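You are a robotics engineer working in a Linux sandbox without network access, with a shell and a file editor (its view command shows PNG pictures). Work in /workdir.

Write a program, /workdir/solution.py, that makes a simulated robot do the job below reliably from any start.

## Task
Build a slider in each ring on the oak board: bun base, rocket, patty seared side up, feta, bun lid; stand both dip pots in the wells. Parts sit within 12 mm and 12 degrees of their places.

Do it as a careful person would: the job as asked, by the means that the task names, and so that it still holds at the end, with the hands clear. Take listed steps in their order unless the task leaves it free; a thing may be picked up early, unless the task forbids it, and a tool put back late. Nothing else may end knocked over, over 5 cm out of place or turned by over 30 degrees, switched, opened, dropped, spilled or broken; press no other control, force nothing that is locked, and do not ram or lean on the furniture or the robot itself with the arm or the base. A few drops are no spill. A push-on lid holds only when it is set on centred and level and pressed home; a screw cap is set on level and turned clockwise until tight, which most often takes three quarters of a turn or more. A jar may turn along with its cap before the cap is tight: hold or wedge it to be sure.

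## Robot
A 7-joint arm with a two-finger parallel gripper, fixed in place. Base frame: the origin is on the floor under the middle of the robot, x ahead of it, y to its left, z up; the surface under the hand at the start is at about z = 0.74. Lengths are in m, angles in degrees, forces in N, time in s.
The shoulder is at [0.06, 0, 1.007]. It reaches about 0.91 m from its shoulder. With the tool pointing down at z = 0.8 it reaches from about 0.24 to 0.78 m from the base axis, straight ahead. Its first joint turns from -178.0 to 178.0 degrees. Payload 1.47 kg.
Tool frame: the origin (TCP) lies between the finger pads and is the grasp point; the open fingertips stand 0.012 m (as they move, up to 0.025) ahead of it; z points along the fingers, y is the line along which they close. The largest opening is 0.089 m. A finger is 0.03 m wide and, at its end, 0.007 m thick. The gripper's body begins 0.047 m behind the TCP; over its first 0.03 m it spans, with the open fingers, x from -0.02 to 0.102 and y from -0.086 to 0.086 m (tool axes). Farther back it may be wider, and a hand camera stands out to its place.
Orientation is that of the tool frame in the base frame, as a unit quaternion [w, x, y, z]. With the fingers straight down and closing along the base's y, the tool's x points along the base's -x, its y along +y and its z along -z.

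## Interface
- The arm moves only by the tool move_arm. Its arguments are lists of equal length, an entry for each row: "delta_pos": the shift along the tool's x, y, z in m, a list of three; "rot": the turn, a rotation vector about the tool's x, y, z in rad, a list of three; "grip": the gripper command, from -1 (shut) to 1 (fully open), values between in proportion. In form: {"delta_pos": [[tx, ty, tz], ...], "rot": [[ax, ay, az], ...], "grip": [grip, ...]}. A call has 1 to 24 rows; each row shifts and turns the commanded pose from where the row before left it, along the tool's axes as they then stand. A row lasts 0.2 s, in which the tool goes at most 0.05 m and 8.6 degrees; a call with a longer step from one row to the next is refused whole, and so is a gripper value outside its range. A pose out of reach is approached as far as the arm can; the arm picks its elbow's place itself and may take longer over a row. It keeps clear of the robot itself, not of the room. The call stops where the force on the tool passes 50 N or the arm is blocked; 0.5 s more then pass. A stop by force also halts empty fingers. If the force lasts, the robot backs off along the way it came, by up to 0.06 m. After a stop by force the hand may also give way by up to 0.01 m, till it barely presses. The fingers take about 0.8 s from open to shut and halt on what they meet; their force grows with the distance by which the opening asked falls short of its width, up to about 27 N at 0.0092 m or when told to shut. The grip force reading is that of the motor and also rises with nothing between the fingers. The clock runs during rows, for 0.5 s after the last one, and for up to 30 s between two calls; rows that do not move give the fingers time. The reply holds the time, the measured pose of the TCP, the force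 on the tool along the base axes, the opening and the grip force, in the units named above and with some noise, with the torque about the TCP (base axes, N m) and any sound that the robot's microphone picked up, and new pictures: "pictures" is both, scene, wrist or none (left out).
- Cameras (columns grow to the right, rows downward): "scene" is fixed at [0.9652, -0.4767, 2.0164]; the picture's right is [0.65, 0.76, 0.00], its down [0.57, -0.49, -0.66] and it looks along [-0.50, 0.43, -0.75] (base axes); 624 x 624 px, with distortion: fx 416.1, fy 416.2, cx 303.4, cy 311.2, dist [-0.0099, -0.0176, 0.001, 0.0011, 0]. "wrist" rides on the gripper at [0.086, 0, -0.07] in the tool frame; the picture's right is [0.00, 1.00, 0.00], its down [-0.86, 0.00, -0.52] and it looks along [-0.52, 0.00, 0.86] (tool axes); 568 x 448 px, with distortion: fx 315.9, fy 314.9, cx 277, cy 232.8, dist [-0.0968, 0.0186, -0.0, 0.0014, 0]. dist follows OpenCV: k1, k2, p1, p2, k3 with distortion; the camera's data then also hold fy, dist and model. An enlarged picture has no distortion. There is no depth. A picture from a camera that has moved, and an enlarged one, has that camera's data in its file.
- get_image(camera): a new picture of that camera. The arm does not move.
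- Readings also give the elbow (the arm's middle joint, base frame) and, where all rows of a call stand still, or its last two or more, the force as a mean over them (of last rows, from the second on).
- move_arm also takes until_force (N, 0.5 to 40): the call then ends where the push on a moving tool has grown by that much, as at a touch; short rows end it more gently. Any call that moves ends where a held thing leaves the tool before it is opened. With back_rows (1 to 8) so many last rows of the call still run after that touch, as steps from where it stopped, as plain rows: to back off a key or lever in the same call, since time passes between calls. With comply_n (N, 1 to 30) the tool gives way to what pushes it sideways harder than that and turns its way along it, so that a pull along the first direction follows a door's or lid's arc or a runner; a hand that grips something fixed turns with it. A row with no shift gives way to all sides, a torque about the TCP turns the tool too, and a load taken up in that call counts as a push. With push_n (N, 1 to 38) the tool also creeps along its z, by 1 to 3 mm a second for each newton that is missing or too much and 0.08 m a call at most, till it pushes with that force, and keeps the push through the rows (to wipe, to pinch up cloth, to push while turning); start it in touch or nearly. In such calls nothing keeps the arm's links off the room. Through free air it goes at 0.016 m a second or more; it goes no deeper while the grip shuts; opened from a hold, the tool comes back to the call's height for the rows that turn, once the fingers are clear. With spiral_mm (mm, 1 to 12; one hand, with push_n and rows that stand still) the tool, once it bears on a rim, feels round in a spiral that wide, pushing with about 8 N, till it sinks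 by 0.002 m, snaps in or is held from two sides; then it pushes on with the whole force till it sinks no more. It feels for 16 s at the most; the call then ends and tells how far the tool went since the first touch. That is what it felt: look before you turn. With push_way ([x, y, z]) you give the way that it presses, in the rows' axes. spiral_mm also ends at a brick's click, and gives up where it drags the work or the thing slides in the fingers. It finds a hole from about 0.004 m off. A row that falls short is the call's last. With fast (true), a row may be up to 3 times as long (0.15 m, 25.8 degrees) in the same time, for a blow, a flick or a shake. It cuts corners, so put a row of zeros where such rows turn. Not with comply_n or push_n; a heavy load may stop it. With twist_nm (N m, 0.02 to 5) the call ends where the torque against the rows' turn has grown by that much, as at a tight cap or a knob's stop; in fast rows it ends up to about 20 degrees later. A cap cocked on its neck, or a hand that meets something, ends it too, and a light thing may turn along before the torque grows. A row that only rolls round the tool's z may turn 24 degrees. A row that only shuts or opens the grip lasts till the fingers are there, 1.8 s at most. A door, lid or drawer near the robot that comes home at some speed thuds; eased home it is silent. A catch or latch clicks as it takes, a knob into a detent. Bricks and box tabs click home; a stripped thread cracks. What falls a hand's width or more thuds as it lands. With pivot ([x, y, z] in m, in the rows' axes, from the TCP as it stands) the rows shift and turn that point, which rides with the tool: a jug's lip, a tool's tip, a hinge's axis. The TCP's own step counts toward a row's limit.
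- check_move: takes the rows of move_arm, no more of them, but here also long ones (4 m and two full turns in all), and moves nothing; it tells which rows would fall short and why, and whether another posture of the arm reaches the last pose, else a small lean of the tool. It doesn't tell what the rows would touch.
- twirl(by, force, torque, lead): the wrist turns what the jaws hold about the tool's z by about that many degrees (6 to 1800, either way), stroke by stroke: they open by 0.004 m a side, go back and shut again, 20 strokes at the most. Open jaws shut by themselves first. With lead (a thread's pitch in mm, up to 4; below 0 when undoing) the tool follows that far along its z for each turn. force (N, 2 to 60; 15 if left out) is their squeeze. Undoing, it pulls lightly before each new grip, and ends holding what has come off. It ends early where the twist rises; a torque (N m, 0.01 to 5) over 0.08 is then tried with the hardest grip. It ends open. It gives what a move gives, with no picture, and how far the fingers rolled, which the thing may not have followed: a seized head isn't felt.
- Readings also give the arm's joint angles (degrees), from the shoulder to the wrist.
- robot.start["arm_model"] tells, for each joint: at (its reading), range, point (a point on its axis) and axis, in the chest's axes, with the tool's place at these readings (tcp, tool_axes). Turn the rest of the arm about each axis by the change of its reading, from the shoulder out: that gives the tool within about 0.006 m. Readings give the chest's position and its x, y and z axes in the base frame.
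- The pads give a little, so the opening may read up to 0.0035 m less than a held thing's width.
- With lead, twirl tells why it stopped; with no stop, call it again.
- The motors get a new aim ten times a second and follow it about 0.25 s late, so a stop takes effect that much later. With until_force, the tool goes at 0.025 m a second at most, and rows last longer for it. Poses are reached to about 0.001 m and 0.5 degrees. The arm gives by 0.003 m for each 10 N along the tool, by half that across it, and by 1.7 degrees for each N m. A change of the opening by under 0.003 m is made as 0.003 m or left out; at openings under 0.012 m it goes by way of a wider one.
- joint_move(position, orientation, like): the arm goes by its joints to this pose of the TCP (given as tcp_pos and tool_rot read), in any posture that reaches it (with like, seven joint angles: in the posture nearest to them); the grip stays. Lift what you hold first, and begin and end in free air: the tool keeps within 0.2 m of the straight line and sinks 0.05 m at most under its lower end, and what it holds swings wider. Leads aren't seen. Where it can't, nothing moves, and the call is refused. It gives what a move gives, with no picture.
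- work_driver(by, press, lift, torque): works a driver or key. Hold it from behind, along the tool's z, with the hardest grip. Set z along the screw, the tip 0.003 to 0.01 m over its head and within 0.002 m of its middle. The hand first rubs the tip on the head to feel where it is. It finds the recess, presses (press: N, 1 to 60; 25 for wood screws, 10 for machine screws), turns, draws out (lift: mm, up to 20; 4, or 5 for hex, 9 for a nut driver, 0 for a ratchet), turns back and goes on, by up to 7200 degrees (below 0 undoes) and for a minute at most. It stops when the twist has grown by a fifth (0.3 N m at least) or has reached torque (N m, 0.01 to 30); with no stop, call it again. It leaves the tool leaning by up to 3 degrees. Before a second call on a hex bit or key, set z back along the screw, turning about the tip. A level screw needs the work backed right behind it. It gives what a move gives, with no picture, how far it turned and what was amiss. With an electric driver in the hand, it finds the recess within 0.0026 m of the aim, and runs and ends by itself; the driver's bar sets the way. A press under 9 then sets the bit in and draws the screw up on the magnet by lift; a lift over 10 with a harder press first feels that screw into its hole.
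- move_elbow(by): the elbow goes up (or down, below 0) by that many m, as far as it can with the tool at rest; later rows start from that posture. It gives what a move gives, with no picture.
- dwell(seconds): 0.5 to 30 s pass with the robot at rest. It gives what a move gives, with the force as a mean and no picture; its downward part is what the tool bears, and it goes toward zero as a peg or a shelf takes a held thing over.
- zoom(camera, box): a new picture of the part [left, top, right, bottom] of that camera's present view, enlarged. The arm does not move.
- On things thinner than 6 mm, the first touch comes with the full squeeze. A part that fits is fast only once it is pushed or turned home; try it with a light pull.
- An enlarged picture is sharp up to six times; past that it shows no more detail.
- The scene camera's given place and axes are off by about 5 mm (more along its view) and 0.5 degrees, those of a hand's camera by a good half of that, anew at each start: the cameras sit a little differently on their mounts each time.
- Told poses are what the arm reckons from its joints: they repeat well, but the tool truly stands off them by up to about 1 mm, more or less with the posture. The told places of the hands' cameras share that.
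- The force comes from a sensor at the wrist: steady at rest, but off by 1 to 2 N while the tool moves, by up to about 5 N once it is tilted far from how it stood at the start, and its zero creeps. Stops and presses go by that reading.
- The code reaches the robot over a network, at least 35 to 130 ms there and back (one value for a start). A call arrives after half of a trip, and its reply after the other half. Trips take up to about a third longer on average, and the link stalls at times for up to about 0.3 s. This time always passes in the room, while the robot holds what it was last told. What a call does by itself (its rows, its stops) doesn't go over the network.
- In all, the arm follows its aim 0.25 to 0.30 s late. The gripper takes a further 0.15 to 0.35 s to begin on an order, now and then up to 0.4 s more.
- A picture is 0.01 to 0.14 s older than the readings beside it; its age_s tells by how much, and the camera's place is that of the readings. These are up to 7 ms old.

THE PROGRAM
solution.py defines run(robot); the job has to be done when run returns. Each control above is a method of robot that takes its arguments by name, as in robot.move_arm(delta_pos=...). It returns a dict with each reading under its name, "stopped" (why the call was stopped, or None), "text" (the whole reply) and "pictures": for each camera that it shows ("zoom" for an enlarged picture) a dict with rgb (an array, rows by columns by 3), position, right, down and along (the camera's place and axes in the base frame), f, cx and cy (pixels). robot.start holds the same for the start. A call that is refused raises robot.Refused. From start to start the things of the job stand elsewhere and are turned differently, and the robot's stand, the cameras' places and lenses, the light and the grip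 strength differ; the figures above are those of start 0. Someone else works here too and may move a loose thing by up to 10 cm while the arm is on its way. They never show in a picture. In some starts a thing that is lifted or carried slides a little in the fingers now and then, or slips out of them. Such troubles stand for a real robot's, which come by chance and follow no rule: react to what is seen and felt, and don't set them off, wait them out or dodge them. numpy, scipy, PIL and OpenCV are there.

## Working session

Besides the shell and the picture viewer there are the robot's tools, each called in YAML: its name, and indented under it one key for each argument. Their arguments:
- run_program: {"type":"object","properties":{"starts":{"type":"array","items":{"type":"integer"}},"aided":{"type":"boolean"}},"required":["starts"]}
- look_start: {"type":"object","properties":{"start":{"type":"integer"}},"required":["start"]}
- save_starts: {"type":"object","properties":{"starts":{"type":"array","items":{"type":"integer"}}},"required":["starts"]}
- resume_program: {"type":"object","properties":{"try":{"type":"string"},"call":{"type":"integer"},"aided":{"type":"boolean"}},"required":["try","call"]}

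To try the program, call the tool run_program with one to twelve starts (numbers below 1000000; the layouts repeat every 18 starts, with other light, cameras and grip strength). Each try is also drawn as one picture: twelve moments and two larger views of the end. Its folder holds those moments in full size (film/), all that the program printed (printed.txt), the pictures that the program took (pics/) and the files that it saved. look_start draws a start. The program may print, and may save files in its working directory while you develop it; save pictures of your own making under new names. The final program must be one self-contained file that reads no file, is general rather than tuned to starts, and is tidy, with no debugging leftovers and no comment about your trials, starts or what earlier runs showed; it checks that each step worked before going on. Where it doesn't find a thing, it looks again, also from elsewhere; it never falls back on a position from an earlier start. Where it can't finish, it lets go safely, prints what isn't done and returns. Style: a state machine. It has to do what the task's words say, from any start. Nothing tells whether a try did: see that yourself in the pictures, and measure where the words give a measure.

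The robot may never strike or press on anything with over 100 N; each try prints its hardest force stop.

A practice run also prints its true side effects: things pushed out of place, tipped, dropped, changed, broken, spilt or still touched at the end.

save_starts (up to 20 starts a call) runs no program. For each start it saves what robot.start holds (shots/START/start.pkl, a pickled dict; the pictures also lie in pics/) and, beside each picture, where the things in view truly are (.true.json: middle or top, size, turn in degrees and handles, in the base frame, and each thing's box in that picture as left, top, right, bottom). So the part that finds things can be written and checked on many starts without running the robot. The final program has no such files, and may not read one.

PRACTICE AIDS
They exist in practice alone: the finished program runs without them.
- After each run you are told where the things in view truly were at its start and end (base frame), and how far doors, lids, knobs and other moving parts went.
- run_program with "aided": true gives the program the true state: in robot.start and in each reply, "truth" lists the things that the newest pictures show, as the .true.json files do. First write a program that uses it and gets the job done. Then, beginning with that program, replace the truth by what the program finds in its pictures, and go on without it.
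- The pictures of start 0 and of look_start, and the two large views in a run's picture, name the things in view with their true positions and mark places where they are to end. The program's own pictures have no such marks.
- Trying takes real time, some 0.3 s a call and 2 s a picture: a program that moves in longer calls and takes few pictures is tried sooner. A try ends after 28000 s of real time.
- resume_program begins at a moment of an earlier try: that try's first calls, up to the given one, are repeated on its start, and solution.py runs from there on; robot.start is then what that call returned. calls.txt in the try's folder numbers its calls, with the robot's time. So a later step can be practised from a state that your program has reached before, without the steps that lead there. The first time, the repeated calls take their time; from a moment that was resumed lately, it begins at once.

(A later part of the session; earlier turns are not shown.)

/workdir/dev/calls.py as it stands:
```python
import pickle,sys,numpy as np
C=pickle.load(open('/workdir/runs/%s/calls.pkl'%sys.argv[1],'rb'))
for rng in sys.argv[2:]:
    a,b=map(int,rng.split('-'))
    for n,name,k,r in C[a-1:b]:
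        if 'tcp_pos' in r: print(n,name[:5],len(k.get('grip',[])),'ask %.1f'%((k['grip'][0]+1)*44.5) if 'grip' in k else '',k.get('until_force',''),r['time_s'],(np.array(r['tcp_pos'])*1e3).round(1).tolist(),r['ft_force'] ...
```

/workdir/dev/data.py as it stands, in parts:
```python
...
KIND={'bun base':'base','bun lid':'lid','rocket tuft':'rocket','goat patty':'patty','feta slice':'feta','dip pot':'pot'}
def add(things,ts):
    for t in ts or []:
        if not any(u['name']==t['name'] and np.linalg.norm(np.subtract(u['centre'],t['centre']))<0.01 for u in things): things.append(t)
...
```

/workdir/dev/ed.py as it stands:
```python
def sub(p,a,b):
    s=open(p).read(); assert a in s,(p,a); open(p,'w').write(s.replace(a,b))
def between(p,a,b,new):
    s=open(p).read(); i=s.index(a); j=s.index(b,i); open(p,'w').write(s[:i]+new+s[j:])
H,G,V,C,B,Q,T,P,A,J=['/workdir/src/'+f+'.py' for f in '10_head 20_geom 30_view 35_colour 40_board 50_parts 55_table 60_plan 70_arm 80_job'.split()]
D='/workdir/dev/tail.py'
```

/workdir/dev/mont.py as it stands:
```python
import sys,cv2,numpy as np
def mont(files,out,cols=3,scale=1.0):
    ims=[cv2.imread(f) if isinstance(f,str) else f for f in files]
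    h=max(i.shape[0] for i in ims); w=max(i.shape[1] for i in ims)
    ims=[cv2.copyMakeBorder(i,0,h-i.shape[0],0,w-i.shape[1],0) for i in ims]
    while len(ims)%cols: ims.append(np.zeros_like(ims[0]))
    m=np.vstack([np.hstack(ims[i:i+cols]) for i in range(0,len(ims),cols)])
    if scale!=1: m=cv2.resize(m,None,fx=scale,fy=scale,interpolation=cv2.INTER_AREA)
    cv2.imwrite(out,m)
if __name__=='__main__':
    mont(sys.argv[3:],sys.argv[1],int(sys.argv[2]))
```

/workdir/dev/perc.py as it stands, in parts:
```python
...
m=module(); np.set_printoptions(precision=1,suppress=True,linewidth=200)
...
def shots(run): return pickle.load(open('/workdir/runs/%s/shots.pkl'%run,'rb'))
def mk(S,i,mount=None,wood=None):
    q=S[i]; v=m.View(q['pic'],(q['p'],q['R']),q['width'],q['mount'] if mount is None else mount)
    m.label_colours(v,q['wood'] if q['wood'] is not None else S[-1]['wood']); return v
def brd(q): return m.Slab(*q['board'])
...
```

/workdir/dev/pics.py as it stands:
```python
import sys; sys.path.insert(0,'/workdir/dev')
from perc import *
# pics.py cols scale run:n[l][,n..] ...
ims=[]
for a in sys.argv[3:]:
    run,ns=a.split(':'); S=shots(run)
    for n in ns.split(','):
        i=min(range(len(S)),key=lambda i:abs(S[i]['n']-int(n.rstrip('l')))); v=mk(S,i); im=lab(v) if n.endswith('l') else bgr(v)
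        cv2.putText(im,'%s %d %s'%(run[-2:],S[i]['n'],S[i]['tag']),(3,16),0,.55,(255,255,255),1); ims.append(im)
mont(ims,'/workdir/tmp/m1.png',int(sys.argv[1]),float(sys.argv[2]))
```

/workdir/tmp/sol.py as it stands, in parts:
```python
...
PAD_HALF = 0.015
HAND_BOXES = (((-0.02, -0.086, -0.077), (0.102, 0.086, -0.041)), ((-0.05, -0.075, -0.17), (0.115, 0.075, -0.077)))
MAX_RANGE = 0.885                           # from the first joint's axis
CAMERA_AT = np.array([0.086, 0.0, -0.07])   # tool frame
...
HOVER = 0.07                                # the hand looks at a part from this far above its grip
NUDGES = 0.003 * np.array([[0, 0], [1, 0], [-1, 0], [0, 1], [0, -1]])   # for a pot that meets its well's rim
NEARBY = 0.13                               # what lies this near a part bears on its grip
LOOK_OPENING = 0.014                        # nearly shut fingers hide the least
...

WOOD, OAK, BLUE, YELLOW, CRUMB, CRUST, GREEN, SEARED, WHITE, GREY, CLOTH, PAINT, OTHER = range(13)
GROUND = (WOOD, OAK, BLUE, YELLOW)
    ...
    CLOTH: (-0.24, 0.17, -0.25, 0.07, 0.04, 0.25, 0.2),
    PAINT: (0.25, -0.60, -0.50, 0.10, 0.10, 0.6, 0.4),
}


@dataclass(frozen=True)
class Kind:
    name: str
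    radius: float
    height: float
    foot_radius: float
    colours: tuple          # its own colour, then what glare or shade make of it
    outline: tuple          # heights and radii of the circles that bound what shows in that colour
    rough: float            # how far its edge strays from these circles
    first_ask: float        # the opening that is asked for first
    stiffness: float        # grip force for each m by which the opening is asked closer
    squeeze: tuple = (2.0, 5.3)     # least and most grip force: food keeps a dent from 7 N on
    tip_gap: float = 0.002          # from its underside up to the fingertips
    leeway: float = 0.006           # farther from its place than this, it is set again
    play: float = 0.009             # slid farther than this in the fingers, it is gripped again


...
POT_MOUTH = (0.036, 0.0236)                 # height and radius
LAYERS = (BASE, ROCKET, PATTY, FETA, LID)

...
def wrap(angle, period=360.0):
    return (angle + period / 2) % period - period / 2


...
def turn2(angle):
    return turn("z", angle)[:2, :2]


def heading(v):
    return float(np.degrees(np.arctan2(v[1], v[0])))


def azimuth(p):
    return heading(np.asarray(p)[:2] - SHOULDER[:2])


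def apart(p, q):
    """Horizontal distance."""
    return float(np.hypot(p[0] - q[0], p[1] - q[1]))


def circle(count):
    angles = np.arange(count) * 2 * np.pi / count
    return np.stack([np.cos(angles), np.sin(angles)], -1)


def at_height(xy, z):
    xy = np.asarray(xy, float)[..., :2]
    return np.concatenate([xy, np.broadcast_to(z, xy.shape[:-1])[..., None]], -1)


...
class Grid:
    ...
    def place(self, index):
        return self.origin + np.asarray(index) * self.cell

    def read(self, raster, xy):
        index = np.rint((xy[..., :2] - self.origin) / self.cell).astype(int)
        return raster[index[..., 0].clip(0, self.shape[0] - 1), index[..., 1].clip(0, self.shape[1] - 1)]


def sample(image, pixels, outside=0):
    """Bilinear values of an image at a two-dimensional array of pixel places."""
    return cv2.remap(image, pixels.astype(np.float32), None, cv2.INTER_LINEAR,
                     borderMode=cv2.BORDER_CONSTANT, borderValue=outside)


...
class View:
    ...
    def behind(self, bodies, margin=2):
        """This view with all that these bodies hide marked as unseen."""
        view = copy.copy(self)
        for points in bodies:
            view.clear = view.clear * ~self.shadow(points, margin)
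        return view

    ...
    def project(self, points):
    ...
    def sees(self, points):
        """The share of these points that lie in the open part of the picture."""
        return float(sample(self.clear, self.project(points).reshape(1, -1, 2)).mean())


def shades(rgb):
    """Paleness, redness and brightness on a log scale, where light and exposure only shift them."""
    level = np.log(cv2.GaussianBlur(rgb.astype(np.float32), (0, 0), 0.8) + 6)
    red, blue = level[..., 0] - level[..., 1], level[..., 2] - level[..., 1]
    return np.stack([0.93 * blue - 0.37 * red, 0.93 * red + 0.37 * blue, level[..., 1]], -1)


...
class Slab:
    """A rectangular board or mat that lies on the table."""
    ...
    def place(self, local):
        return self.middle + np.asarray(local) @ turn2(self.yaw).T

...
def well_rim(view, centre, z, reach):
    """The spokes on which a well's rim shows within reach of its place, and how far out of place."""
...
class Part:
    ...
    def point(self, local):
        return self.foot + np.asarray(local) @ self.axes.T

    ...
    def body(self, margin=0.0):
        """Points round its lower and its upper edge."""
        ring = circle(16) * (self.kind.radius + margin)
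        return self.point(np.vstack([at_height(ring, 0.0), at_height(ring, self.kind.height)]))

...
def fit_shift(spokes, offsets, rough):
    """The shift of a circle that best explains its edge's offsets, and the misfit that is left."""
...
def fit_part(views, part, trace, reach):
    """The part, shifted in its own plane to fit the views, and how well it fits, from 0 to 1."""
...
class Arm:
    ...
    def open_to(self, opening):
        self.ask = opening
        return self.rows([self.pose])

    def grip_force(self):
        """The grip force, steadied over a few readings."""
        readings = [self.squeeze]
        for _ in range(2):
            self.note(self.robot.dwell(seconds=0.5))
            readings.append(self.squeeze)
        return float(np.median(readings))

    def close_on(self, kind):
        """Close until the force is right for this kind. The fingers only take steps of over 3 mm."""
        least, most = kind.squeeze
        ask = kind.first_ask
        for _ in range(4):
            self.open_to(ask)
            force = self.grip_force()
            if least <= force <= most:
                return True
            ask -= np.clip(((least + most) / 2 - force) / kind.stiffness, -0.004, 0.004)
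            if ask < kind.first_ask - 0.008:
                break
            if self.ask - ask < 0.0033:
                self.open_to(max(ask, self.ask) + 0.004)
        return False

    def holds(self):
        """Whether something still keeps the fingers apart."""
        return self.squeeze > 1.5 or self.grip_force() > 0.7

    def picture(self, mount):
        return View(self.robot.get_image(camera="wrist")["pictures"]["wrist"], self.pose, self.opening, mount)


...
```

View /workdir/tmp/m1.png

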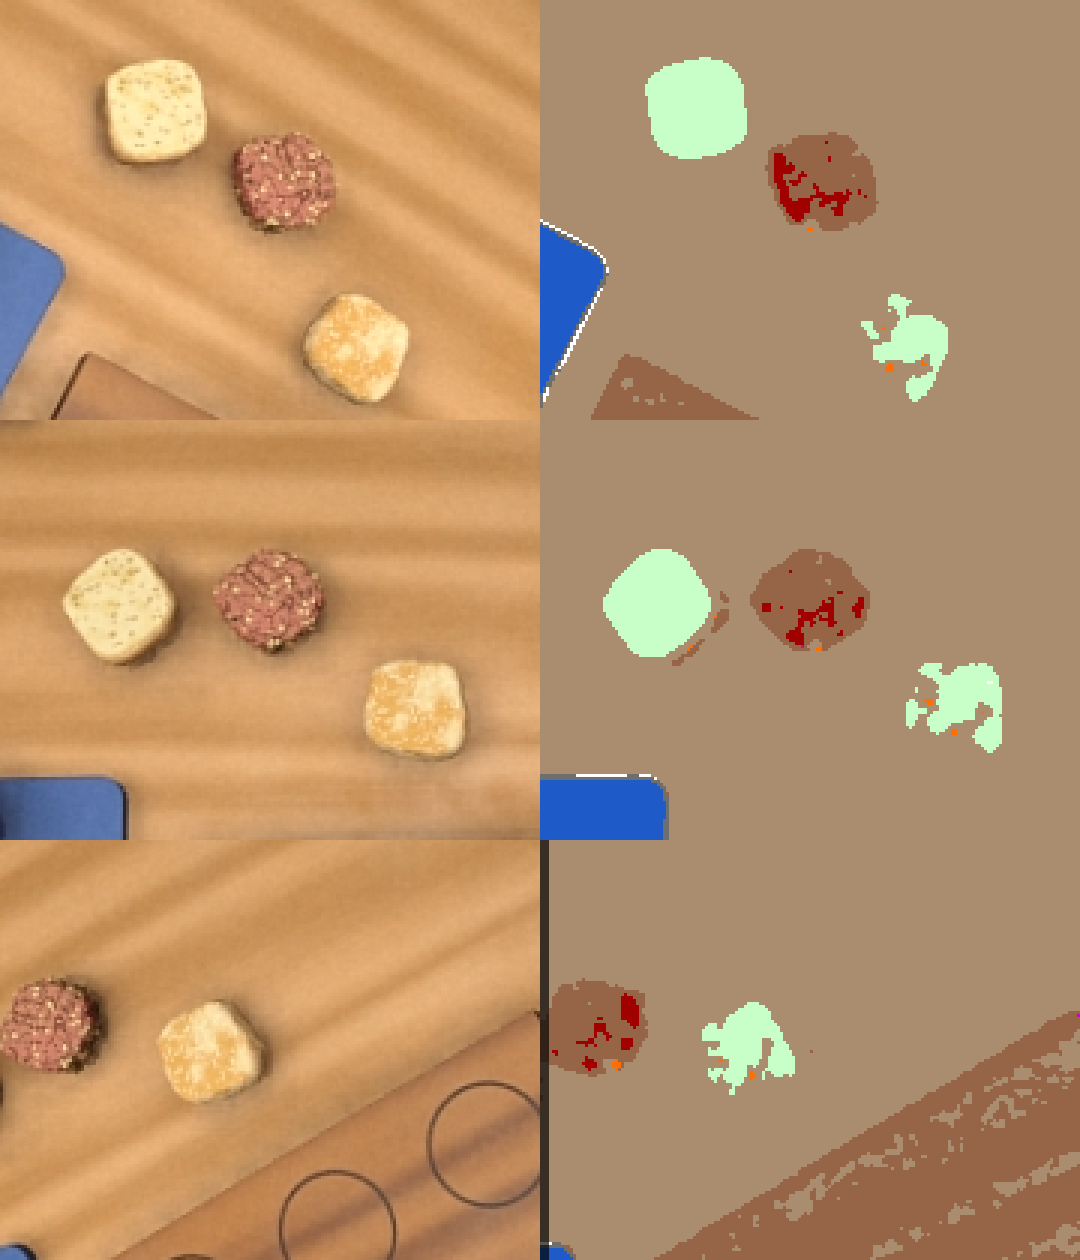

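```bash
cd /workdir && cat dev/data.py dev/lib.py; cat tmp/h.py | head -40; python3 - <<'E'
import sys; sys.path.insert(0,'dev')
from perc import *
import glob
# shade clouds: oak, wood, upright base vs undersides
def cloud(v,wood,c,r):
    pts=np.array(c)+m.at_height((m.circle(24)[:,None]*np.linspace(.002,r,8)[:,None]),0.)
    if v.sees(pts)<.99: return None
    return m.sample(m.shades(v.rgb)-wood.astype('f4'),v.project(pts)).reshape(-1,3)
for run in '009_start36 009_start37 009_start38 009_start39 010_start40 010_start41 010_start42 010_start43'.split():
    S=shots(run); w=S[-1]['wood']; B=[];O=[]
    for i in range(5):
        v=mk(S,i,S[-1]['mount'])
        for t in S[i]['truth']:
            if t['name']=='bun base':
                c=cloud(v,w,np.add(t['centre'],[0,0,.007]),.019)
                if c is not None: B.append(c)
        b=brd(S[-1])
        for l in ([-.12,-.05],[0,-.05],[.12,-.05],[-.095,.035],[0,.035],[.095,.035]):
            c=cloud(v,w,m.at_height(b.place(l),b.top),.019)
            if c is not None: O.append(c)
    B=np.vstack(B);O=np.vstack(O)
    print(run[-2:],'base pale',np.percentile(B[:,0],[2,10,50])*100,'red',np.percentile(B[:,1],[50,90,98])*100,'| oak pale',np.percentile(O[:,0],[50,90,98])*100,'red',np.percentile(O[:,1],[50,90,98])*100)
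S=shots('014_start36'); w=S[-1]['wood']
for i in (1,2,3):
    v=mk(S,i,S[-1]['mount']); B=cloud(v,w,[.701,.045,.755],.019); P=cloud(v,w,[.759,.12,.757],.02)
    print('under pale',np.percentile(B[:,0],[10,30,50,90])*100,'red',np.percentile(B[:,1],[10,50,90])*100,'| raw pale',np.percentile(P[:,0],[10,50,90])*100,'red',np.percentile(P[:,1],[10,30,50,90])*100)
E
```

```text
import pickle,glob,json,re,os,numpy as np
KIND={'bun base':'base','bun lid':'lid','rocket tuft':'rocket','goat patty':'patty','feta slice':'feta','dip pot':'pot'}
def add(things,ts):
    for t in ts or []:
        if not any(u['name']==t['name'] and np.linalg.norm(np.subtract(u['centre'],t['centre']))<0.01 for u in things): things.append(t)
def load(pattern='00[67]_start*'):
    out={}
    for d in sorted(glob.glob('/workdir/runs/'+pattern)):
        s=int(re.search(r'start(\d+)',d).group(1))
        S=pickle.load(open(d+'/shots.pkl','rb')); things=[]
        for q in S: add(things,q['truth'])
        for c in('scene','wrist'): add(things,json.load(open(f'/workdir/shots/{s%18}/pics/000_{c}.true.json'))['things'])
        out[s]=(S,things)
    return out
import glob,types,sys
def build(upto='99'):
    return ''.join(open(f).read() for f in sorted(glob.glob('/workdir/src/*.py')) if f.split('/')[-1][:2]<=upto)
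def module():
    open('/workdir/tmp/sol.py','w').write(build()); sys.path.insert(0,'/workdir/tmp')
    import sol; return sol
import sys; sys.path.insert(0,'/workdir/dev')
from perc import *
D=load(); out={}; ims=[]
K={'base':m.BASE,'lid':m.LID,'rocket':m.ROCKET,'patty':m.PATTY,'feta':m.FETA,'pot':m.POT}
for s,(S,T) in D.items():
    t0=time.time()
    V=views([q for q in S if q['tag'] in('survey','board')],np.zeros(6))
    b=m.find_board(V[:5],0.758); bt=[t for t in T if t['name'].startswith('oak')][0]
    e0=(b.middle-bt['centre'][:2])*1e3; y0=m.wrap(b.yaw-bt['yaw'])
    mount,b=m.calibrate(V,b,np.zeros(6),0.005,0.00002)
    for v in V: v.remount(mount)
    t1=time.time(); tb=m.Table(V,b,[]); t2=time.time()
    out[s]=(mount,b.middle,b.yaw,b.top)
    print(s,'board',e0,y0,'->',(b.middle-bt['centre'][:2])*1e3,'%.1f z %.1f'%(m.wrap(b.yaw-bt['yaw']),1e3*(b.top-.758)),'t %.1f %.1f'%(t1-t0,t2-t1),end=' ')
    print(len(tb.loose))
    used=set(); ims.append(np.dstack([tb.surface*80,(tb.foreign-.74)*2000,(tb.heights(tb.grid.points(),tb.loose)-.74)*6000]).clip(0,255).astype('u1')[::-1,::-1])
    for t in T:
        if t['name'] not in KIND: continue
        c=[p for p in tb.loose if m.apart(p.foot,t['centre'])<.02]
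        if not c: print('   MISSED',t['name'],t['centre']); continue
        p=c[0]; used.add(p); e=(p.point(p.kind.height/2*m.UP)-t['centre'])*1e3; tl=m.tilt_of(p.axes[:,2])
        if p.kind is not K[KIND[t['name']]] or abs(e).max()>3.2 or abs(tl-t['tilt'])>4: print('   ',t['name'],p.kind.name,e,'tilt %.0f true %d'%(tl,t['tilt']))
    for p in tb.loose:
        if p not in used: print('   EXTRA',p.kind.name,p.foot*1e3)
pickle.dump(out,open('/workdir/tmp/cal.pkl','wb'))
mont(ims,'/workdir/tmp/m1.png',5)
36 base pale [ 8.  12.1 17.5] red [-12.7 -11.3 -10.6] | oak pale [ 1.5 10.5 15.2] red [ 8.6 11.2 12.4]
37 base pale [10.7 14.  20. ] red [-13.4 -11.6 -10.5] | oak pale [ 2.2  8.4 11. ] red [ 8.1 10.8 12.1]
38 base pale [10.8 14.7 20. ] red [-12.5 -12.  -11.9] | oak pale [ 0.9 10.8 14.7] red [ 6.6 10.1 14.5]
39 base pale [ 6.8 10.9 16.7] red [-11.7 -10.6 -10. ] | oak pale [-3.4  3.8  6.5] red [ 8.2 11.1 12.4]
40 base pale [ 9.6 14.  20.7] red [-14.7 -11.8 -11. ] | oak pale [-1.7  9.2 13.6] red [ 8.5 11.3 12.4]
41 base pale [ 7.7 11.  16. ] red [-11.5 -10.8 -10.5] | oak pale [ 0.8  8.4 11.6] red [ 8.6 10.5 11.3]
42 base pale [ 7.6 11.1 16.4] red [-12.5 -10.5  -9.8] | oak pale [-2.7  6.4 12.3] red [ 8.2 11.  11.9]
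43 base pale [ 7.5 11.1 16.5] red [-11.7 -10.7 -10. ] | oak pale [-0.5  9.5 14.3] red [ 8.9 11.2 12.2]
under pale [-6.6  1.5  6.7 18.9] red [-13.   -9.2  -7.3] | raw pale [ 8.4 11.9 14.7] red [ 8.  13.  15.7 21.6]
under pale [-5.1  1.4  7.5 19. ] red [-10.8  -8.8  -7.6] | raw pale [ 9.  12.  14.7] red [ 9.8 13.  15.5 20.8]
under pale [-4.   2.3  8.2 18.9] red [-11.   -8.8  -7.8] | raw pale [ 8.9 11.7 14.5] red [11.5 13.9 15.7 21. ]
```

```bash
cd /workdir && grep -B4 -A1 "SET_DOWN>RECOVER" runs/010_start4[12]/log.txt | cut -c1-170; python3 dev/calls.py 010_start41 424-442; python3 dev/calls.py 010_start42 311-328;  python3 dev/pics.py 2 0.9 010_start41:417,425 010_start42:303,312
```

```text
runs/010_start41/log.txt-413 703s APPROACH>GRIP err [-3.3  1.3 -0.1] tilt 0/0 cost 1.8 lean 0 op 74 J [ 32.  12.   6. 121.  -2.  47.   2.]
runs/010_start41/log.txt-424 718s GRIP>CARRY ask 43.6 w 48.0 gf 10.0 calls 11 hold [-0. -0. 42.]
runs/010_start41/log.txt-426 726s CARRY>AIM gf 10.3 J [   0.   -1.   15.  140.    0.   41. -150.]
runs/010_start41/log.txt-427 726s AIM>SET_DOWN true [-2.3 -0.3 -0.4] tilt 0/0 seen -2.5 fit 0.78
runs/010_start41/log.txt:442 747s SET_DOWN>RECOVER at [0.9 3.  8.8] F [0.4, 0.4, 0.5] touch
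runs/010_start41/log.txt-442 747s RECOVER>CARRY 
--
runs/010_start42/log.txt-299 524s APPROACH>GRIP err n/a cost 1.9 lean 0 op 74 J [ 27.  19.   6. 112.  -2.  50.   1.]
runs/010_start42/log.txt-310 539s GRIP>CARRY ask 43.6 w 48.0 gf 9.9 calls 11 hold [ 0.2  0.  41.5]
runs/010_start42/log.txt-312 548s CARRY>AIM gf 9.5 J [ -2. -14.  -3. 154.  -1.  40. 151.]
runs/010_start42/log.txt-313 548s AIM>SET_DOWN true n/a seen 1.1 fit 0.66
runs/010_start42/log.txt:328 571s SET_DOWN>RECOVER at [-1.1  2.5  8.8] F [0.2, 0.6, 0.5] touch
runs/010_start42/log.txt-328 571s RECOVER>CARRY 
424 move_ 5 ask 43.6  718.0 [452.6, 294.4, 809.8] [0.6, 0.6, -0.6] w 0.048 10.0  
425 move_ 24 ask 43.6  723.9 [452.8, 137.0, 831.9] [0.9, 0.8, -1.0] w 0.048 9.9  
426 move_ 5 ask 43.6  725.5 [452.6, 107.3, 845.4] [0.4, 0.6, -0.8] w 0.048 10.3  
428 move_ 11 ask 43.6 3.0 728.4 [452.2, 108.2, 802.4] [0.6, 0.5, -0.5] w 0.048 10.6  
429 move_ 14 ask 43.6 2.0 730.0 [452.7, 108.2, 800.2] [0.0, -0.2, 0.4] w 0.048 10.4 stopped in row 5: the force on the tool chang 
430 move_ 3 ask 43.6  731.2 [452.3, 108.0, 804.1] [0.6, 0.0, -0.5] w 0.048 9.8  
431 move_ 1 ask 43.6 3.0 732.0 [450.0, 108.3, 803.8] [0.4, 0.2, -0.5] w 0.048 10.1  
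432 move_ 15 ask 43.6 2.0 734.0 [449.6, 108.5, 798.9] [-0.2, 0.7, -0.6] w 0.048 10.2 stopped in row 7: the force on the tool chang 
433 move_ 3 ask 43.6  735.2 [449.8, 108.2, 803.6] [0.7, 0.4, -1.0] w 0.048 9.7  
434 move_ 2 ask 43.6 3.0 736.2 [455.7, 107.3, 803.8] [0.5, 0.4, -1.0] w 0.048 10.2  
435 move_ 15 ask 43.6 2.0 737.9 [455.8, 107.3, 800.1] [0.3, 0.5, 0.4] w 0.048 9.9 stopped in row 6: the force on the tool chang 
436 move_ 3 ask 43.6  739.1 [455.2, 107.2, 803.9] [0.4, 0.0, -0.7] w 0.048 10.3  
437 move_ 2 ask 43.6 3.0 740.1 [452.4, 104.9, 804.5] [0.5, 0.5, -0.8] w 0.048 9.8  
438 move_ 16 ask 43.6 2.0 742.0 [452.5, 104.6, 800.1] [0.4, 0.6, 0.5] w 0.048 10.0 stopped in row 7: the force on the tool chang 
439 move_ 3 ask 43.6  743.2 [452.5, 104.5, 803.8] [0.9, 0.6, -0.2] w 0.048 10.2  
440 move_ 2 ask 43.6 3.0 744.2 [453.5, 110.6, 804.6] [0.7, 0.6, -0.8] w 0.048 10.1  
441 move_ 16 ask 43.6 2.0 746.0 [453.6, 110.7, 799.9] [0.4, 0.4, 0.5] w 0.048 10.5 stopped in row 6: the force on the tool chang 
442 move_ 3 ask 43.6  747.2 [453.2, 110.7, 804.1] [0.6, 0.2, -0.6] w 0.048 10.5  
311 move_ 24 ask 43.6  544.6 [333.7, 84.7, 814.1] [-0.2, -0.1, -0.7] w 0.048 9.7  
312 move_ 16 ask 43.6  548.4 [397.4, -31.6, 844.7] [-0.1, 0.1, -0.7] w 0.048 9.5  
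314 move_ 11 ask 43.6 3.0 551.3 [396.7, -30.8, 803.9] [0.1, 0.2, -0.4] w 0.048 9.0  
315 move_ 16 ask 43.6 2.0 553.7 [398.0, -31.1, 797.8] [0.8, -0.6, 0.2] w 0.048 9.9 stopped in row 9: the force on the tool chang 
316 move_ 3 ask 43.6  554.9 [397.0, -30.4, 802.0] [-0.4, 0.1, -0.9] w 0.048 9.5  
317 move_ 1 ask 43.6 3.0 555.6 [394.0, -32.1, 803.5] [0.1, 0.0, -0.5] w 0.048 10.1  
318 move_ 16 ask 43.6 2.0 557.5 [394.3, -32.2, 799.3] [-0.1, 0.0, 0.2] w 0.048 9.8 stopped in row 7: the force on the tool chang 
319 move_ 3 ask 43.6  558.9 [393.8, -32.1, 803.5] [-0.2, 0.3, -0.5] w 0.048 9.4  
320 move_ 2 ask 43.6 3.0 559.9 [400.6, -30.2, 803.2] [-0.1, 0.3, -0.6] w 0.048 9.5  
321 move_ 15 ask 43.6 2.0 561.8 [401.0, -29.6, 799.1] [0.2, 0.0, 0.0] w 0.048 9.4 stopped in row 7: the force on the tool chang 
322 move_ 3 ask 43.6  563.0 [400.2, -29.6, 802.4] [0.0, 0.1, -0.5] w 0.048 9.6  
323 move_ 2 ask 43.6 3.0 564.0 [398.9, -33.2, 804.0] [0.0, 0.4, -0.6] w 0.048 9.6  
324 move_ 16 ask 43.6 2.0 566.2 [398.5, -33.2, 797.3] [0.1, 0.5, -0.3] w 0.048 10.3 stopped in row 8: the force on the tool chang 
325 move_ 3 ask 43.6  567.4 [398.5, -33.4, 801.6] [-0.1, 0.6, -1.0] w 0.048 9.6  
326 move_ 2 ask 43.6 3.0 568.4 [395.9, -28.1, 803.3] [-0.3, 0.2, -0.5] w 0.048 10.0  
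327 move_ 15 ask 43.6 2.0 570.1 [396.3, -28.3, 799.3] [0.2, 0.6, 0.5] w 0.048 9.6 stopped in row 6: the force on the tool chang 
328 move_ 3 ask 43.6  571.3 [396.7, -27.6, 803.3] [-0.5, 0.3, -0.4] w 0.048 10.0  
```

View /workdir/tmp/m1.png

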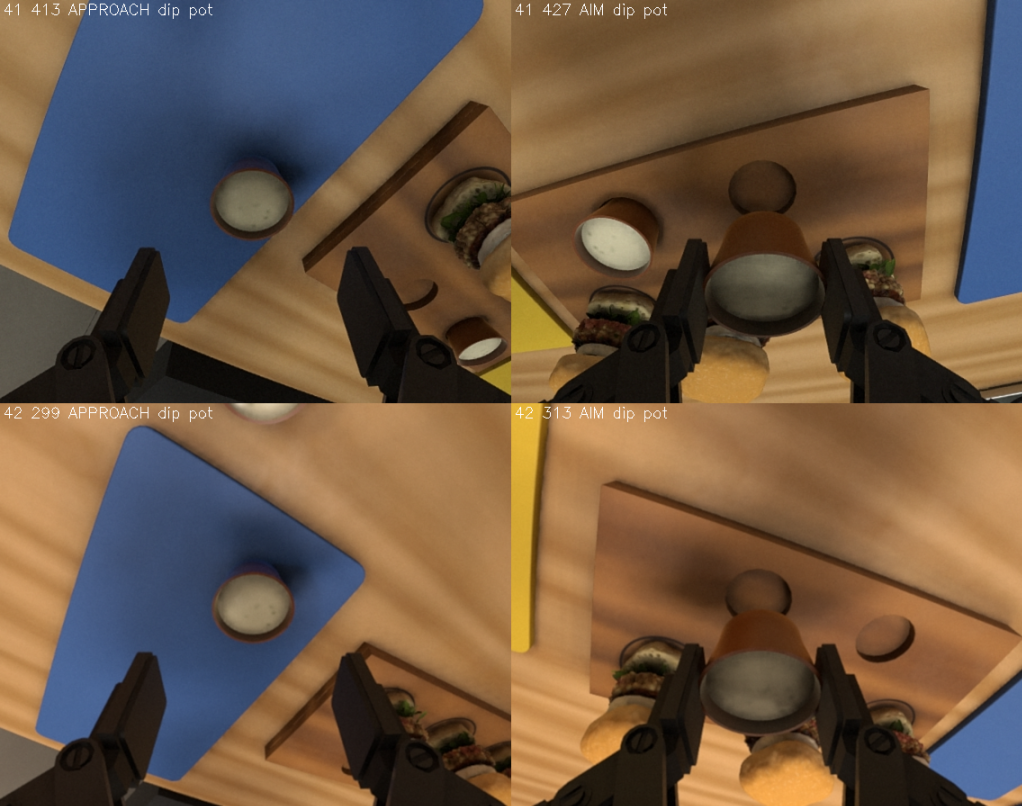

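```bash
cd /workdir && cat > tmp/a.py <<'E'
import sys; sys.path.insert(0,'dev')
from perc import *
for run in '009_start36 009_start37 009_start38 009_start39 010_start37 010_start40 010_start41 010_start42 010_start43'.split():
    S=shots(run); L=open('runs/%s/log.txt'%run).read().splitlines()
    for i,q in enumerate(S):
        if q['tag']=='AIM dip pot':
            v=mk(S,i); b=brd(q); Rz=m.turn2(m.heading(q['R'][:,0]))
            held=m.Part(m.POT,q['p']+q['R']@q['hold'][1],q['R']@q['hold'][2]); g=q['goal'][1]
            seen,fit=m.fit_part([v],held,m.close_edge,.016)
            vv=v.behind([held.body(.002)])
            sp,of=m.well_rim(vv,g[:2],b.top,.005); sh,mis=m.fit_shift(sp,of,.0005)
            bt=[t for s in S for t in s['truth'] if t['name'].startswith('oak')]
            bt=[t for t in q['truth'] if t['name'].startswith('oak')] or bt[:1]
            tb=m.Slab(np.array(bt[0]['centre'][:2]),bt[0]['yaw'],0); tw=min(tb.place(m.WELLS),key=lambda w:m.apart(w,g))
            tp=[t for t in q['truth'] if t['name']=='dip pot' and m.apart(t['centre'],held.foot)<.02]
            nx=[l for l in L if l.split()[0].isdigit() and int(l.split()[0])>=q['n']][1]
            print(run[-2:],q['n'],'yaw %4.0f'%m.wrap(m.heading(q['R'][:,0])-m.azimuth(g)),'well seen',sh@Rz*1e3,(abs(mis)<.001).sum(),'true',(tw-g[:2])@Rz*1e3,'| pot seen',(seen.foot-held.foot)[:2]@Rz*1e3,'true',(tp[0]['centre'][:2]-held.point(.018*m.UP)[:2])@Rz*1e3 if tp else '', 'off',(held.foot-g)[:2]@Rz*1e3,'w %.1f'%(q['width']*1e3),nx[8:52])
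E
python3 tmp/a.py
```

```text
36 314 yaw   20 well seen [0. 0.] 0 true [ 0.8 -0.5] | pot seen [-0.1  0.6] true [0.4 0.7] off [ 0.6 -0.9] w 47.9  CARRY>SET_DOWN gf 11.1 J [30. 42. -4. 83.  
36 351 yaw   40 well seen [0. 0.] 0 true [ 0.5 -0.7] | pot seen [0.6 0.6] true [-0.1 -0.3] off [0.2 0.3] w 47.9  SET_DOWN>CHECK at [ 0.1 -0.4  1.5] F [0.7, 
36 367 yaw   10 well seen [0. 0.] 0 true [ 1.1 -0.6] | pot seen [-0.   0.5] true [0.  0.1] off [-0.3 -1. ] w 49.3  CARRY>SET_DOWN gf 8.4 J [ 17.  43.  14.  83
36 398 yaw   10 well seen [0. 0.] 0 true [ 1.1 -0.6] | pot seen [0.1 0.9] true [-0.1  0.5] off [ 0.8 -1.7] w 49.7  SET_DOWN>CHECK at [-0.1  0.1  1.5] F [0.2, 
37 387 yaw   60 well seen [0. 0.] 0 true [1.3 0.3] | pot seen [ 0.7 -0.7] true [ 1.  -0.3] off [-0.2 -0.9] w 49.6  CARRY>SET_DOWN gf 8.0 J [ 22.  39.  25.  95
37 419 yaw   10 well seen [0. 0.] 0 true [0.7 1.2] | pot seen [ 1.3 -1.2] true [ 1.4 -0.1] off [-0.6  0.4] w 49.1  SET_DOWN>CHECK at [0.5 0.7 1.2] F [-0.1, -0
37 466 yaw   30 well seen [0. 0.] 0 true [1.1 1.1] | pot seen [ 0.8 -0.5] true [1.1 0.3] off [0.7 0.1] w 49.6  CARRY>SET_DOWN gf 6.8 J [ 27.  46.   9.  78
37 533 yaw   30 well seen [0. 0.] 0 true [1.1 1.1] | pot seen [-0.3 -1.4] true [ 0.5 -0. ] off [ 0.3 -1.8] w 48.3  SET_DOWN>CHECK at [-0.4  0.1  0.9] F [-0.4,
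38 288 yaw   10 well seen [0. 0.] 0 true [0.4 0.7] | pot seen [ 0.5 -0.6] true [ 1.1 -0.1] off [-1.   0.4] w 48.0  CARRY>SET_DOWN gf 10.6 J [34. 48. -6. 73.  
38 319 yaw   10 well seen [0. 0.] 0 true [0.4 0.7] | pot seen [ 0.5 -1.4] true [ 1.8 -0.3] off [ 1.1 -1.1] w 49.6  SET_DOWN>CHECK at [-0.1 -0.2  0.9] F [-0.5,
38 335 yaw  -60 well seen [0. 0.] 0 true [-0.4  0.6] | pot seen [ 0.3 -1.3] true [-0.4  0.5] off [ 0.9 -0.8] w 49.6  CARRY>SET_DOWN gf 9.2 J [ 42.  37. -14.  97
38 366 yaw   10 well seen [0. 0.] 0 true [-10.6 -32.4] | pot seen [ 0.1 -1. ] true  off [0.8 1.7] w 48.8  CARRY>SET_DOWN gf 6.4 J [22. 47.  7. 74. -6
38 402 yaw   -0 well seen [0. 0.] 0 true [0.  0.1] | pot seen [ 4.3 -1.2] true [-5.4  0.4] off [0.1 0.9] w 48.0  SET_DOWN>CHECK at [ 0.2 -0.5 18.9] F [-0.2,
38 421 yaw   10 well seen [0. 0.] 0 true [ 0.3 -0.1] | pot seen [-0.2 -0.9] true [0.5 0.2] off [-0.4 -0.4] w 48.8  SET_DOWN>CHECK at [-0.1  0.5  1. ] F [0.2, 
39 321 yaw   -0 well seen [0. 0.] 0 true [-0.2  1.1] | pot seen [-1.1 -1.6] true [ 0.4 -0.1] off [-0.4 -0.4] w 48.0  CARRY>SET_DOWN gf 7.9 J [ 25.  30.  11. 104
39 356 yaw   20 well seen [0. 0.] 0 true [0.2 1.1] | pot seen [-1.  -0.1] true [0.9 0.7] off [ 0.2 -0.6] w 49.6  SET_DOWN>CHECK at [-0.4  0.1  1.2] F [0.4, 
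39 372 yaw   10 well seen [0. 0.] 0 true [1.1 0.9] | pot seen [-0.4  0. ] true [0.5 0. ] off [ 0.9 -1. ] w 49.2  CARRY>SET_DOWN gf 6.7 J [22. 46. 10. 78. -9
39 408 yaw   20 well seen [0. 0.] 0 true [1.2 0.7] | pot seen [-0.   0.2] true [ 0.7 -0.2] off [-0.5 -0.5] w 48.4  SET_DOWN>CHECK at [-0.3 -0.2  1.2] F [0.6, 
37 430 yaw   70 well seen [ 0.1 -0.2] 8 true [ 1.4 -0. ] | pot seen [ 0.  -0.6] true [ 1.1 -0.4] off [0.9 0.7] w 49.6  CARRY>SET_DOWN gf 8.2 J [-10.  23.  50. 128
37 475 yaw   40 well seen [ 0.3 -0.2] 21 true [1.3 0.9] | pot seen [ 0.1 -0.4] true [1.3 0.5] off [-0.   0.4] w 48.3  SET_DOWN>CHECK at [-0.   0.1 -0. ] F [-0.1,
37 493 yaw   30 well seen [ 0.5 -0.4] 22 true [1.  0.9] | pot seen [ 0.1 -1.1] true  off [-0.2 -0.6] w 49.6  SET_DOWN>CHECK at [ 0.7  0.  -0.2] F [-0.2,
40 678 yaw  -90 well seen [ 0.6 -0.8] 17 true [0.5 0.3] | pot seen [ 2.3 -1. ] true  off [-0.5 -0. ] w 49.6 s SET_DOWN>CHECK at [ 0.6  0.4 -0.1] F [0.3,
40 761 yaw   40 well seen [0.5 0.1] 13 true [-0.  -0.7] | pot seen [-0.1 -0.9] true  off [ 0.6 -1. ] w 49.6 s CARRY>SET_DOWN gf 12.4 J [-37.   0.  19. 1
40 804 yaw -150 well seen [ 0.5 -1.1] 25 true [-0.1  0.7] | pot seen [ 1.6 -0.5] true  off [ 0.1 -0.3] w 49.1 s SET_DOWN>CHECK at [0.2 0.2 0.1] F [0.0, 0.
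41 360 yaw  150 well seen [1.3 0.4] 22 true [2.2 1.4] | pot seen [-1.7 -1. ] true  off [ 0.9 -0. ] w 49.1  SET_DOWN>CHECK at [-3.4  1.1  0. ] F [0.3, 
41 384 yaw  -50 well seen [ 0.2 -0.5] 12 true [-2.1 -1.8] | pot seen [0.1 0.6] true [-2.8 -0.1] off [-0.2 -0.4] w 48.0  CARRY>SET_DOWN gf 10.6 J [ 43.  14.  -3. 12
41 427 yaw  150 well seen [1.7 0. ] 23 true [2.6 0.9] | pot seen [-2.5 -0.6] true [-2.3 -0.3] off [-0.1  0.4] w 48.0  SET_DOWN>RECOVER at [0.9 3.  8.8] F [0.4, 0
41 481 yaw  150 well seen [1.1 0.2] 21 true [2.6 0.9] | pot seen [-2.2 -0.3] true [-1.3  0.3] off [ 0.2 -0.8] w 49.1  SET_DOWN>CHECK at [-2.8  0.8  0.2] F [0.7, 
42 313 yaw -150 well seen [0.2 1.5] 23 true [-0.4  1.7] | pot seen [ 1.1 -0.4] true  off [0.2 0.6] w 48.0  SET_DOWN>RECOVER at [-1.1  2.5  8.8] F [0.2
42 367 yaw  150 well seen [-0.7  1.3] 22 true [-2.   0.7] | pot seen [1.8 0.5] true  off [0.6 0.3] w 49.6  SET_DOWN>CHECK at [ 2.8 -1.2  0.1] F [0.0, 
42 391 yaw -150 well seen [-0.1  1.7] 22 true [-0.4  1.7] | pot seen [ 0.7 -0. ] true [ 1.  -0.1] off [ 0.2 -0.4] w 48.8  SET_DOWN>CHECK at [ 0.4 -0.4  0.2] F [0.8, 
43 505 yaw  -70 well seen [1.3 0.6] 19 true [ 2.2 -1.2] | pot seen [-0.5  0.5] true  off [0.3 0.1] w 49.0  SET_DOWN>CHECK at [ 0.4 -3.  -0.1] F [0.0, 
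43 525 yaw   60 well seen [-0.1 -0.2] 13 true [-3.1 -1.3] | pot seen [0.3 1.6] true  off [ 0.  -0.7] w 49.7  SET_DOWN>CHECK at [ 0.2 -1.1 -0. ] F [0.2, 
```

```bash
cd /workdir && cp -r src tmp/src_v1 && python3 - <<'E'
import sys; sys.path.insert(0,'dev')
from ed import *
# ---- head
sub(H,'''HAND_BOXES = (((-0.02, -0.086, -0.077), (0.102, 0.086, -0.041)), ((-0.05, -0.075, -0.17), (0.115, 0.075, -0.077)))
''','''HAND_BOXES = (((-0.02, -0.086, -0.077), (0.075, 0.086, -0.044)),     # corners in the tool frame: the gripper's neck,
              ((0.05, -0.045, -0.11), (0.102, 0.045, -0.068)),       # the camera,
              ((-0.055, -0.075, -0.17), (0.056, 0.075, -0.079)),     # the gripper's body
              ((-0.07, -0.13, -0.32), (0.07, 0.13, -0.19)))          # and the wrist
''')
sub(H,'''NUDGES = 0.003 * np.array([[0, 0], [1, 0], [-1, 0], [0, 1], [0, -1]])   # for a pot that meets its well's rim
''','''NUDGES = 0.002 * np.array([[0, 0], [1, 0], [-1, 0], [0, 1], [0, -1]])   # for a pot that meets its well's rim
STEEP = 30                                  # a part that tilts more is laid flat before it is used
TURN_FROM, TURN_TO = 70, -47                # the hand's leans that take an upturned part past its tipping point
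''')
sub(H,"WOOD, OAK, BLUE, YELLOW, CRUMB, CRUST, GREEN, SEARED, WHITE, GREY, CLOTH, PAINT, OTHER = range(13)",
      "WOOD, OAK, BLUE, YELLOW, CRUMB, CRUST, GREEN, SEARED, WHITE, GREY, CLOTH, PAINT, RAW, TOAST, OTHER = range(15)")
sub(H,'''    PAINT: (0.25, -0.60, -0.50, 0.10, 0.10, 0.6, 0.4),
''','''    PAINT: (0.25, -0.60, -0.50, 0.10, 0.10, 0.6, 0.4),
    RAW: (0.12, 0.19, -0.20, 0.06, 0.035, 0.4, 0.2),
    TOAST: (-0.02, -0.085, 0.22, 0.07, 0.022, 0.3, 0.2),
''')
between(H,'''    first_ask: float ''','''LAYERS = (''','''    ask: float              # the opening that is asked for to grip it
    squeeze: tuple = (1.2, 6.0)     # least and most grip force: food keeps a dent from 7 N on
    tip_gap: float = 0.002          # from its underside up to the fingertips
    leeway: float = 0.006           # farther from its place than this, it is set again
    play: float = 0.009             # slid farther than this in the fingers, it is gripped again

    def flight(self):
        """How high it is carried: too low to tumble if it slips, but then it lies clear of the fingers."""
        return max(self.height - self.tip_gap + 0.001, 0.012)


BASE = Kind("bun base", 0.027, 0.016, 0.024, (CRUMB, WHITE), ((0.011, 0.0268), (0.014, 0.0268)), 0.003, 0.045)
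ROCKET = Kind("rocket", 0.025, 0.010, 0.025, (GREEN, PAINT), ((0.001, 0.0225), (0.006, 0.0225)), 0.004, 0.0455,
              tip_gap=0.0015, leeway=0.007)
PATTY = Kind("patty", 0.026, 0.018, 0.024, (SEARED, RAW), ((0.013, 0.023), (0.016, 0.023)), 0.003, 0.044)
FETA = Kind("feta", 0.022, 0.011, 0.021, (WHITE,), ((0.006, 0.0217), (0.010, 0.0217)), 0.001, 0.0421, tip_gap=0.0015)
LID = Kind("bun lid", 0.027, 0.022, 0.024, (CRUST,), ((0.007, 0.026), (0.013, 0.026), (0.019, 0.021)), 0.003, 0.045)
POT = Kind("dip pot", 0.025, 0.036, 0.0185, (WHITE, CRUMB), ((0.030, 0.022),), 0.001, 0.045,
           squeeze=(5.0, 16.0), tip_gap=0.018, leeway=0.004, play=0.005)
POT_MOUTH = (0.036, 0.0236)                 # height and radius
UPTURNED = {                                # how a part shows when it lies upside down
    BASE: replace(BASE, name="upturned bun base", colours=(TOAST, CRUMB), outline=((0.006, 0.0265), (0.013, 0.025))),
    PATTY: replace(PATTY, name="upturned patty", colours=(RAW, SEARED), outline=((0.008, 0.025), (0.016, 0.024))),
    LID: replace(LID, name="upturned bun lid", colours=(CRUMB, WHITE), outline=((0.017, 0.026), (0.020, 0.026)),
                 foot_radius=0.015, tip_gap=0.004),
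}
''')
import re
for p in (P,A,J,T): 
    s=open(p).read().replace('first_ask','ask'); open(p,'w').write(s)
# ---- arm
between(A,'''    def close_on(''','''    def picture(''','''    def close_on(self, kind):
        """Close until the force is right for this kind. The fingers only take steps of over 3 mm."""
        least, most = kind.squeeze
        ask = kind.ask
        for _ in range(4):
            self.open_to(ask)
            force = self.squeeze if self.squeeze > least + 0.4 else self.grip_force()
            if least <= force <= most:
                return True
            ask += 0.0007 if force > most else -0.0007
            self.open_to(ask + 0.005)
        return False

    def holds(self):
        """Whether something still keeps the fingers apart."""
        return self.squeeze > 0.9 or self.grip_force() > 0.5

''')
E
cat > tmp/a.py <<'E'
import sys; sys.path.insert(0,'dev')
from perc import *
# shares of labels inside true parts, oak and wood with the new palette
from collections import defaultdict
R=defaultdict(list)
def share(v,c,r):
    pts=np.array(c)+m.at_height((m.circle(24)[:,None]*np.linspace(.002,r,8)[:,None]),0.)
    if v.sees(pts)<.99: return None
    px=v.project(pts).round().astype(int); return np.bincount(v.labels[px[...,1],px[...,0]].ravel(),minlength=15)/192
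names='WOOD OAK BLUE YELLOW CRUMB CRUST GREEN SEARED WHITE GREY CLOTH PAINT RAW TOAST OTHER'.split()
for run in '009_start36 009_start37 009_start38 009_start39 010_start40 010_start41 010_start42 010_start43 014_start36'.split():
    S=shots(run)
    for i,q in enumerate(S):
        if i>8 and not q['tag'].startswith('APPROACH') or i>100: continue
        v=mk(S,i,S[-1]['mount']); k='far' if i<9 else 'near'
        for t in q['truth']:
            if t['name'] in KIND and t['centre'][2]<.765 and (k=='far' or m.apart(t['centre'],q['p'])<.05):
                s=share(v,np.add(t['centre'],[0,0,t['size'][2]/2-.002]),.017)
                if s is not None: R[KIND[t['name']],t['tilt']>90,k].append(s)
        if i<9:
          b=brd(S[-1])
          for l in ([-.12,-.05],[0,-.05],[.12,-.05],[-.095,.035],[0,.035],[.095,.035]):
            s=share(v,m.at_height(b.place(l),b.top),.019)
            if s is not None: R['oak',False,k].append(s)
for k in sorted(R):
    a=np.array(R[k]); print(k,len(a),' '.join('%s %.0f/%.0f/%.0f'%(names[j],100*a[:,j].min(),100*a[:,j].mean(),100*a[:,j].max()) for j in range(15) if a[:,j].max()>.08))
E
python3 tmp/a.py
```

```text
('base', False, 'far') 83 CRUMB 93/100/100
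('base', False, 'near') 27 CRUMB 48/81/97 TOAST 3/19/52
('base', True, 'far') 4 CRUMB 39/46/52 TOAST 48/54/61
('feta', False, 'far') 85 WOOD 0/0/30 OAK 0/0/39 WHITE 18/99/100 GREY 0/0/9
('feta', False, 'near') 27 WHITE 99/100/100
('lid', False, 'far') 95 WOOD 0/1/11 CRUST 88/99/100 TOAST 0/0/12
('lid', False, 'near') 22 CRUST 100/100/100
('lid', True, 'far') 3 CRUMB 100/100/100
('oak', False, 'far') 305 WOOD 0/2/78 OAK 22/97/100 SEARED 0/0/48 CLOTH 0/0/15
('patty', False, 'far') 93 OAK 0/1/12 SEARED 76/97/100 RAW 0/2/20
('patty', False, 'near') 27 SEARED 80/94/98 RAW 0/2/14
('patty', True, 'far') 4 OAK 14/18/21 RAW 77/80/86
('pot', False, 'far') 18 WHITE 96/99/100
('pot', False, 'near') 8 CRUMB 2/17/35 WHITE 63/81/96
('rocket', False, 'far') 110 YELLOW 0/2/13 GREEN 81/97/100 TOAST 0/1/9
('rocket', False, 'near') 27 GREEN 92/98/100
```

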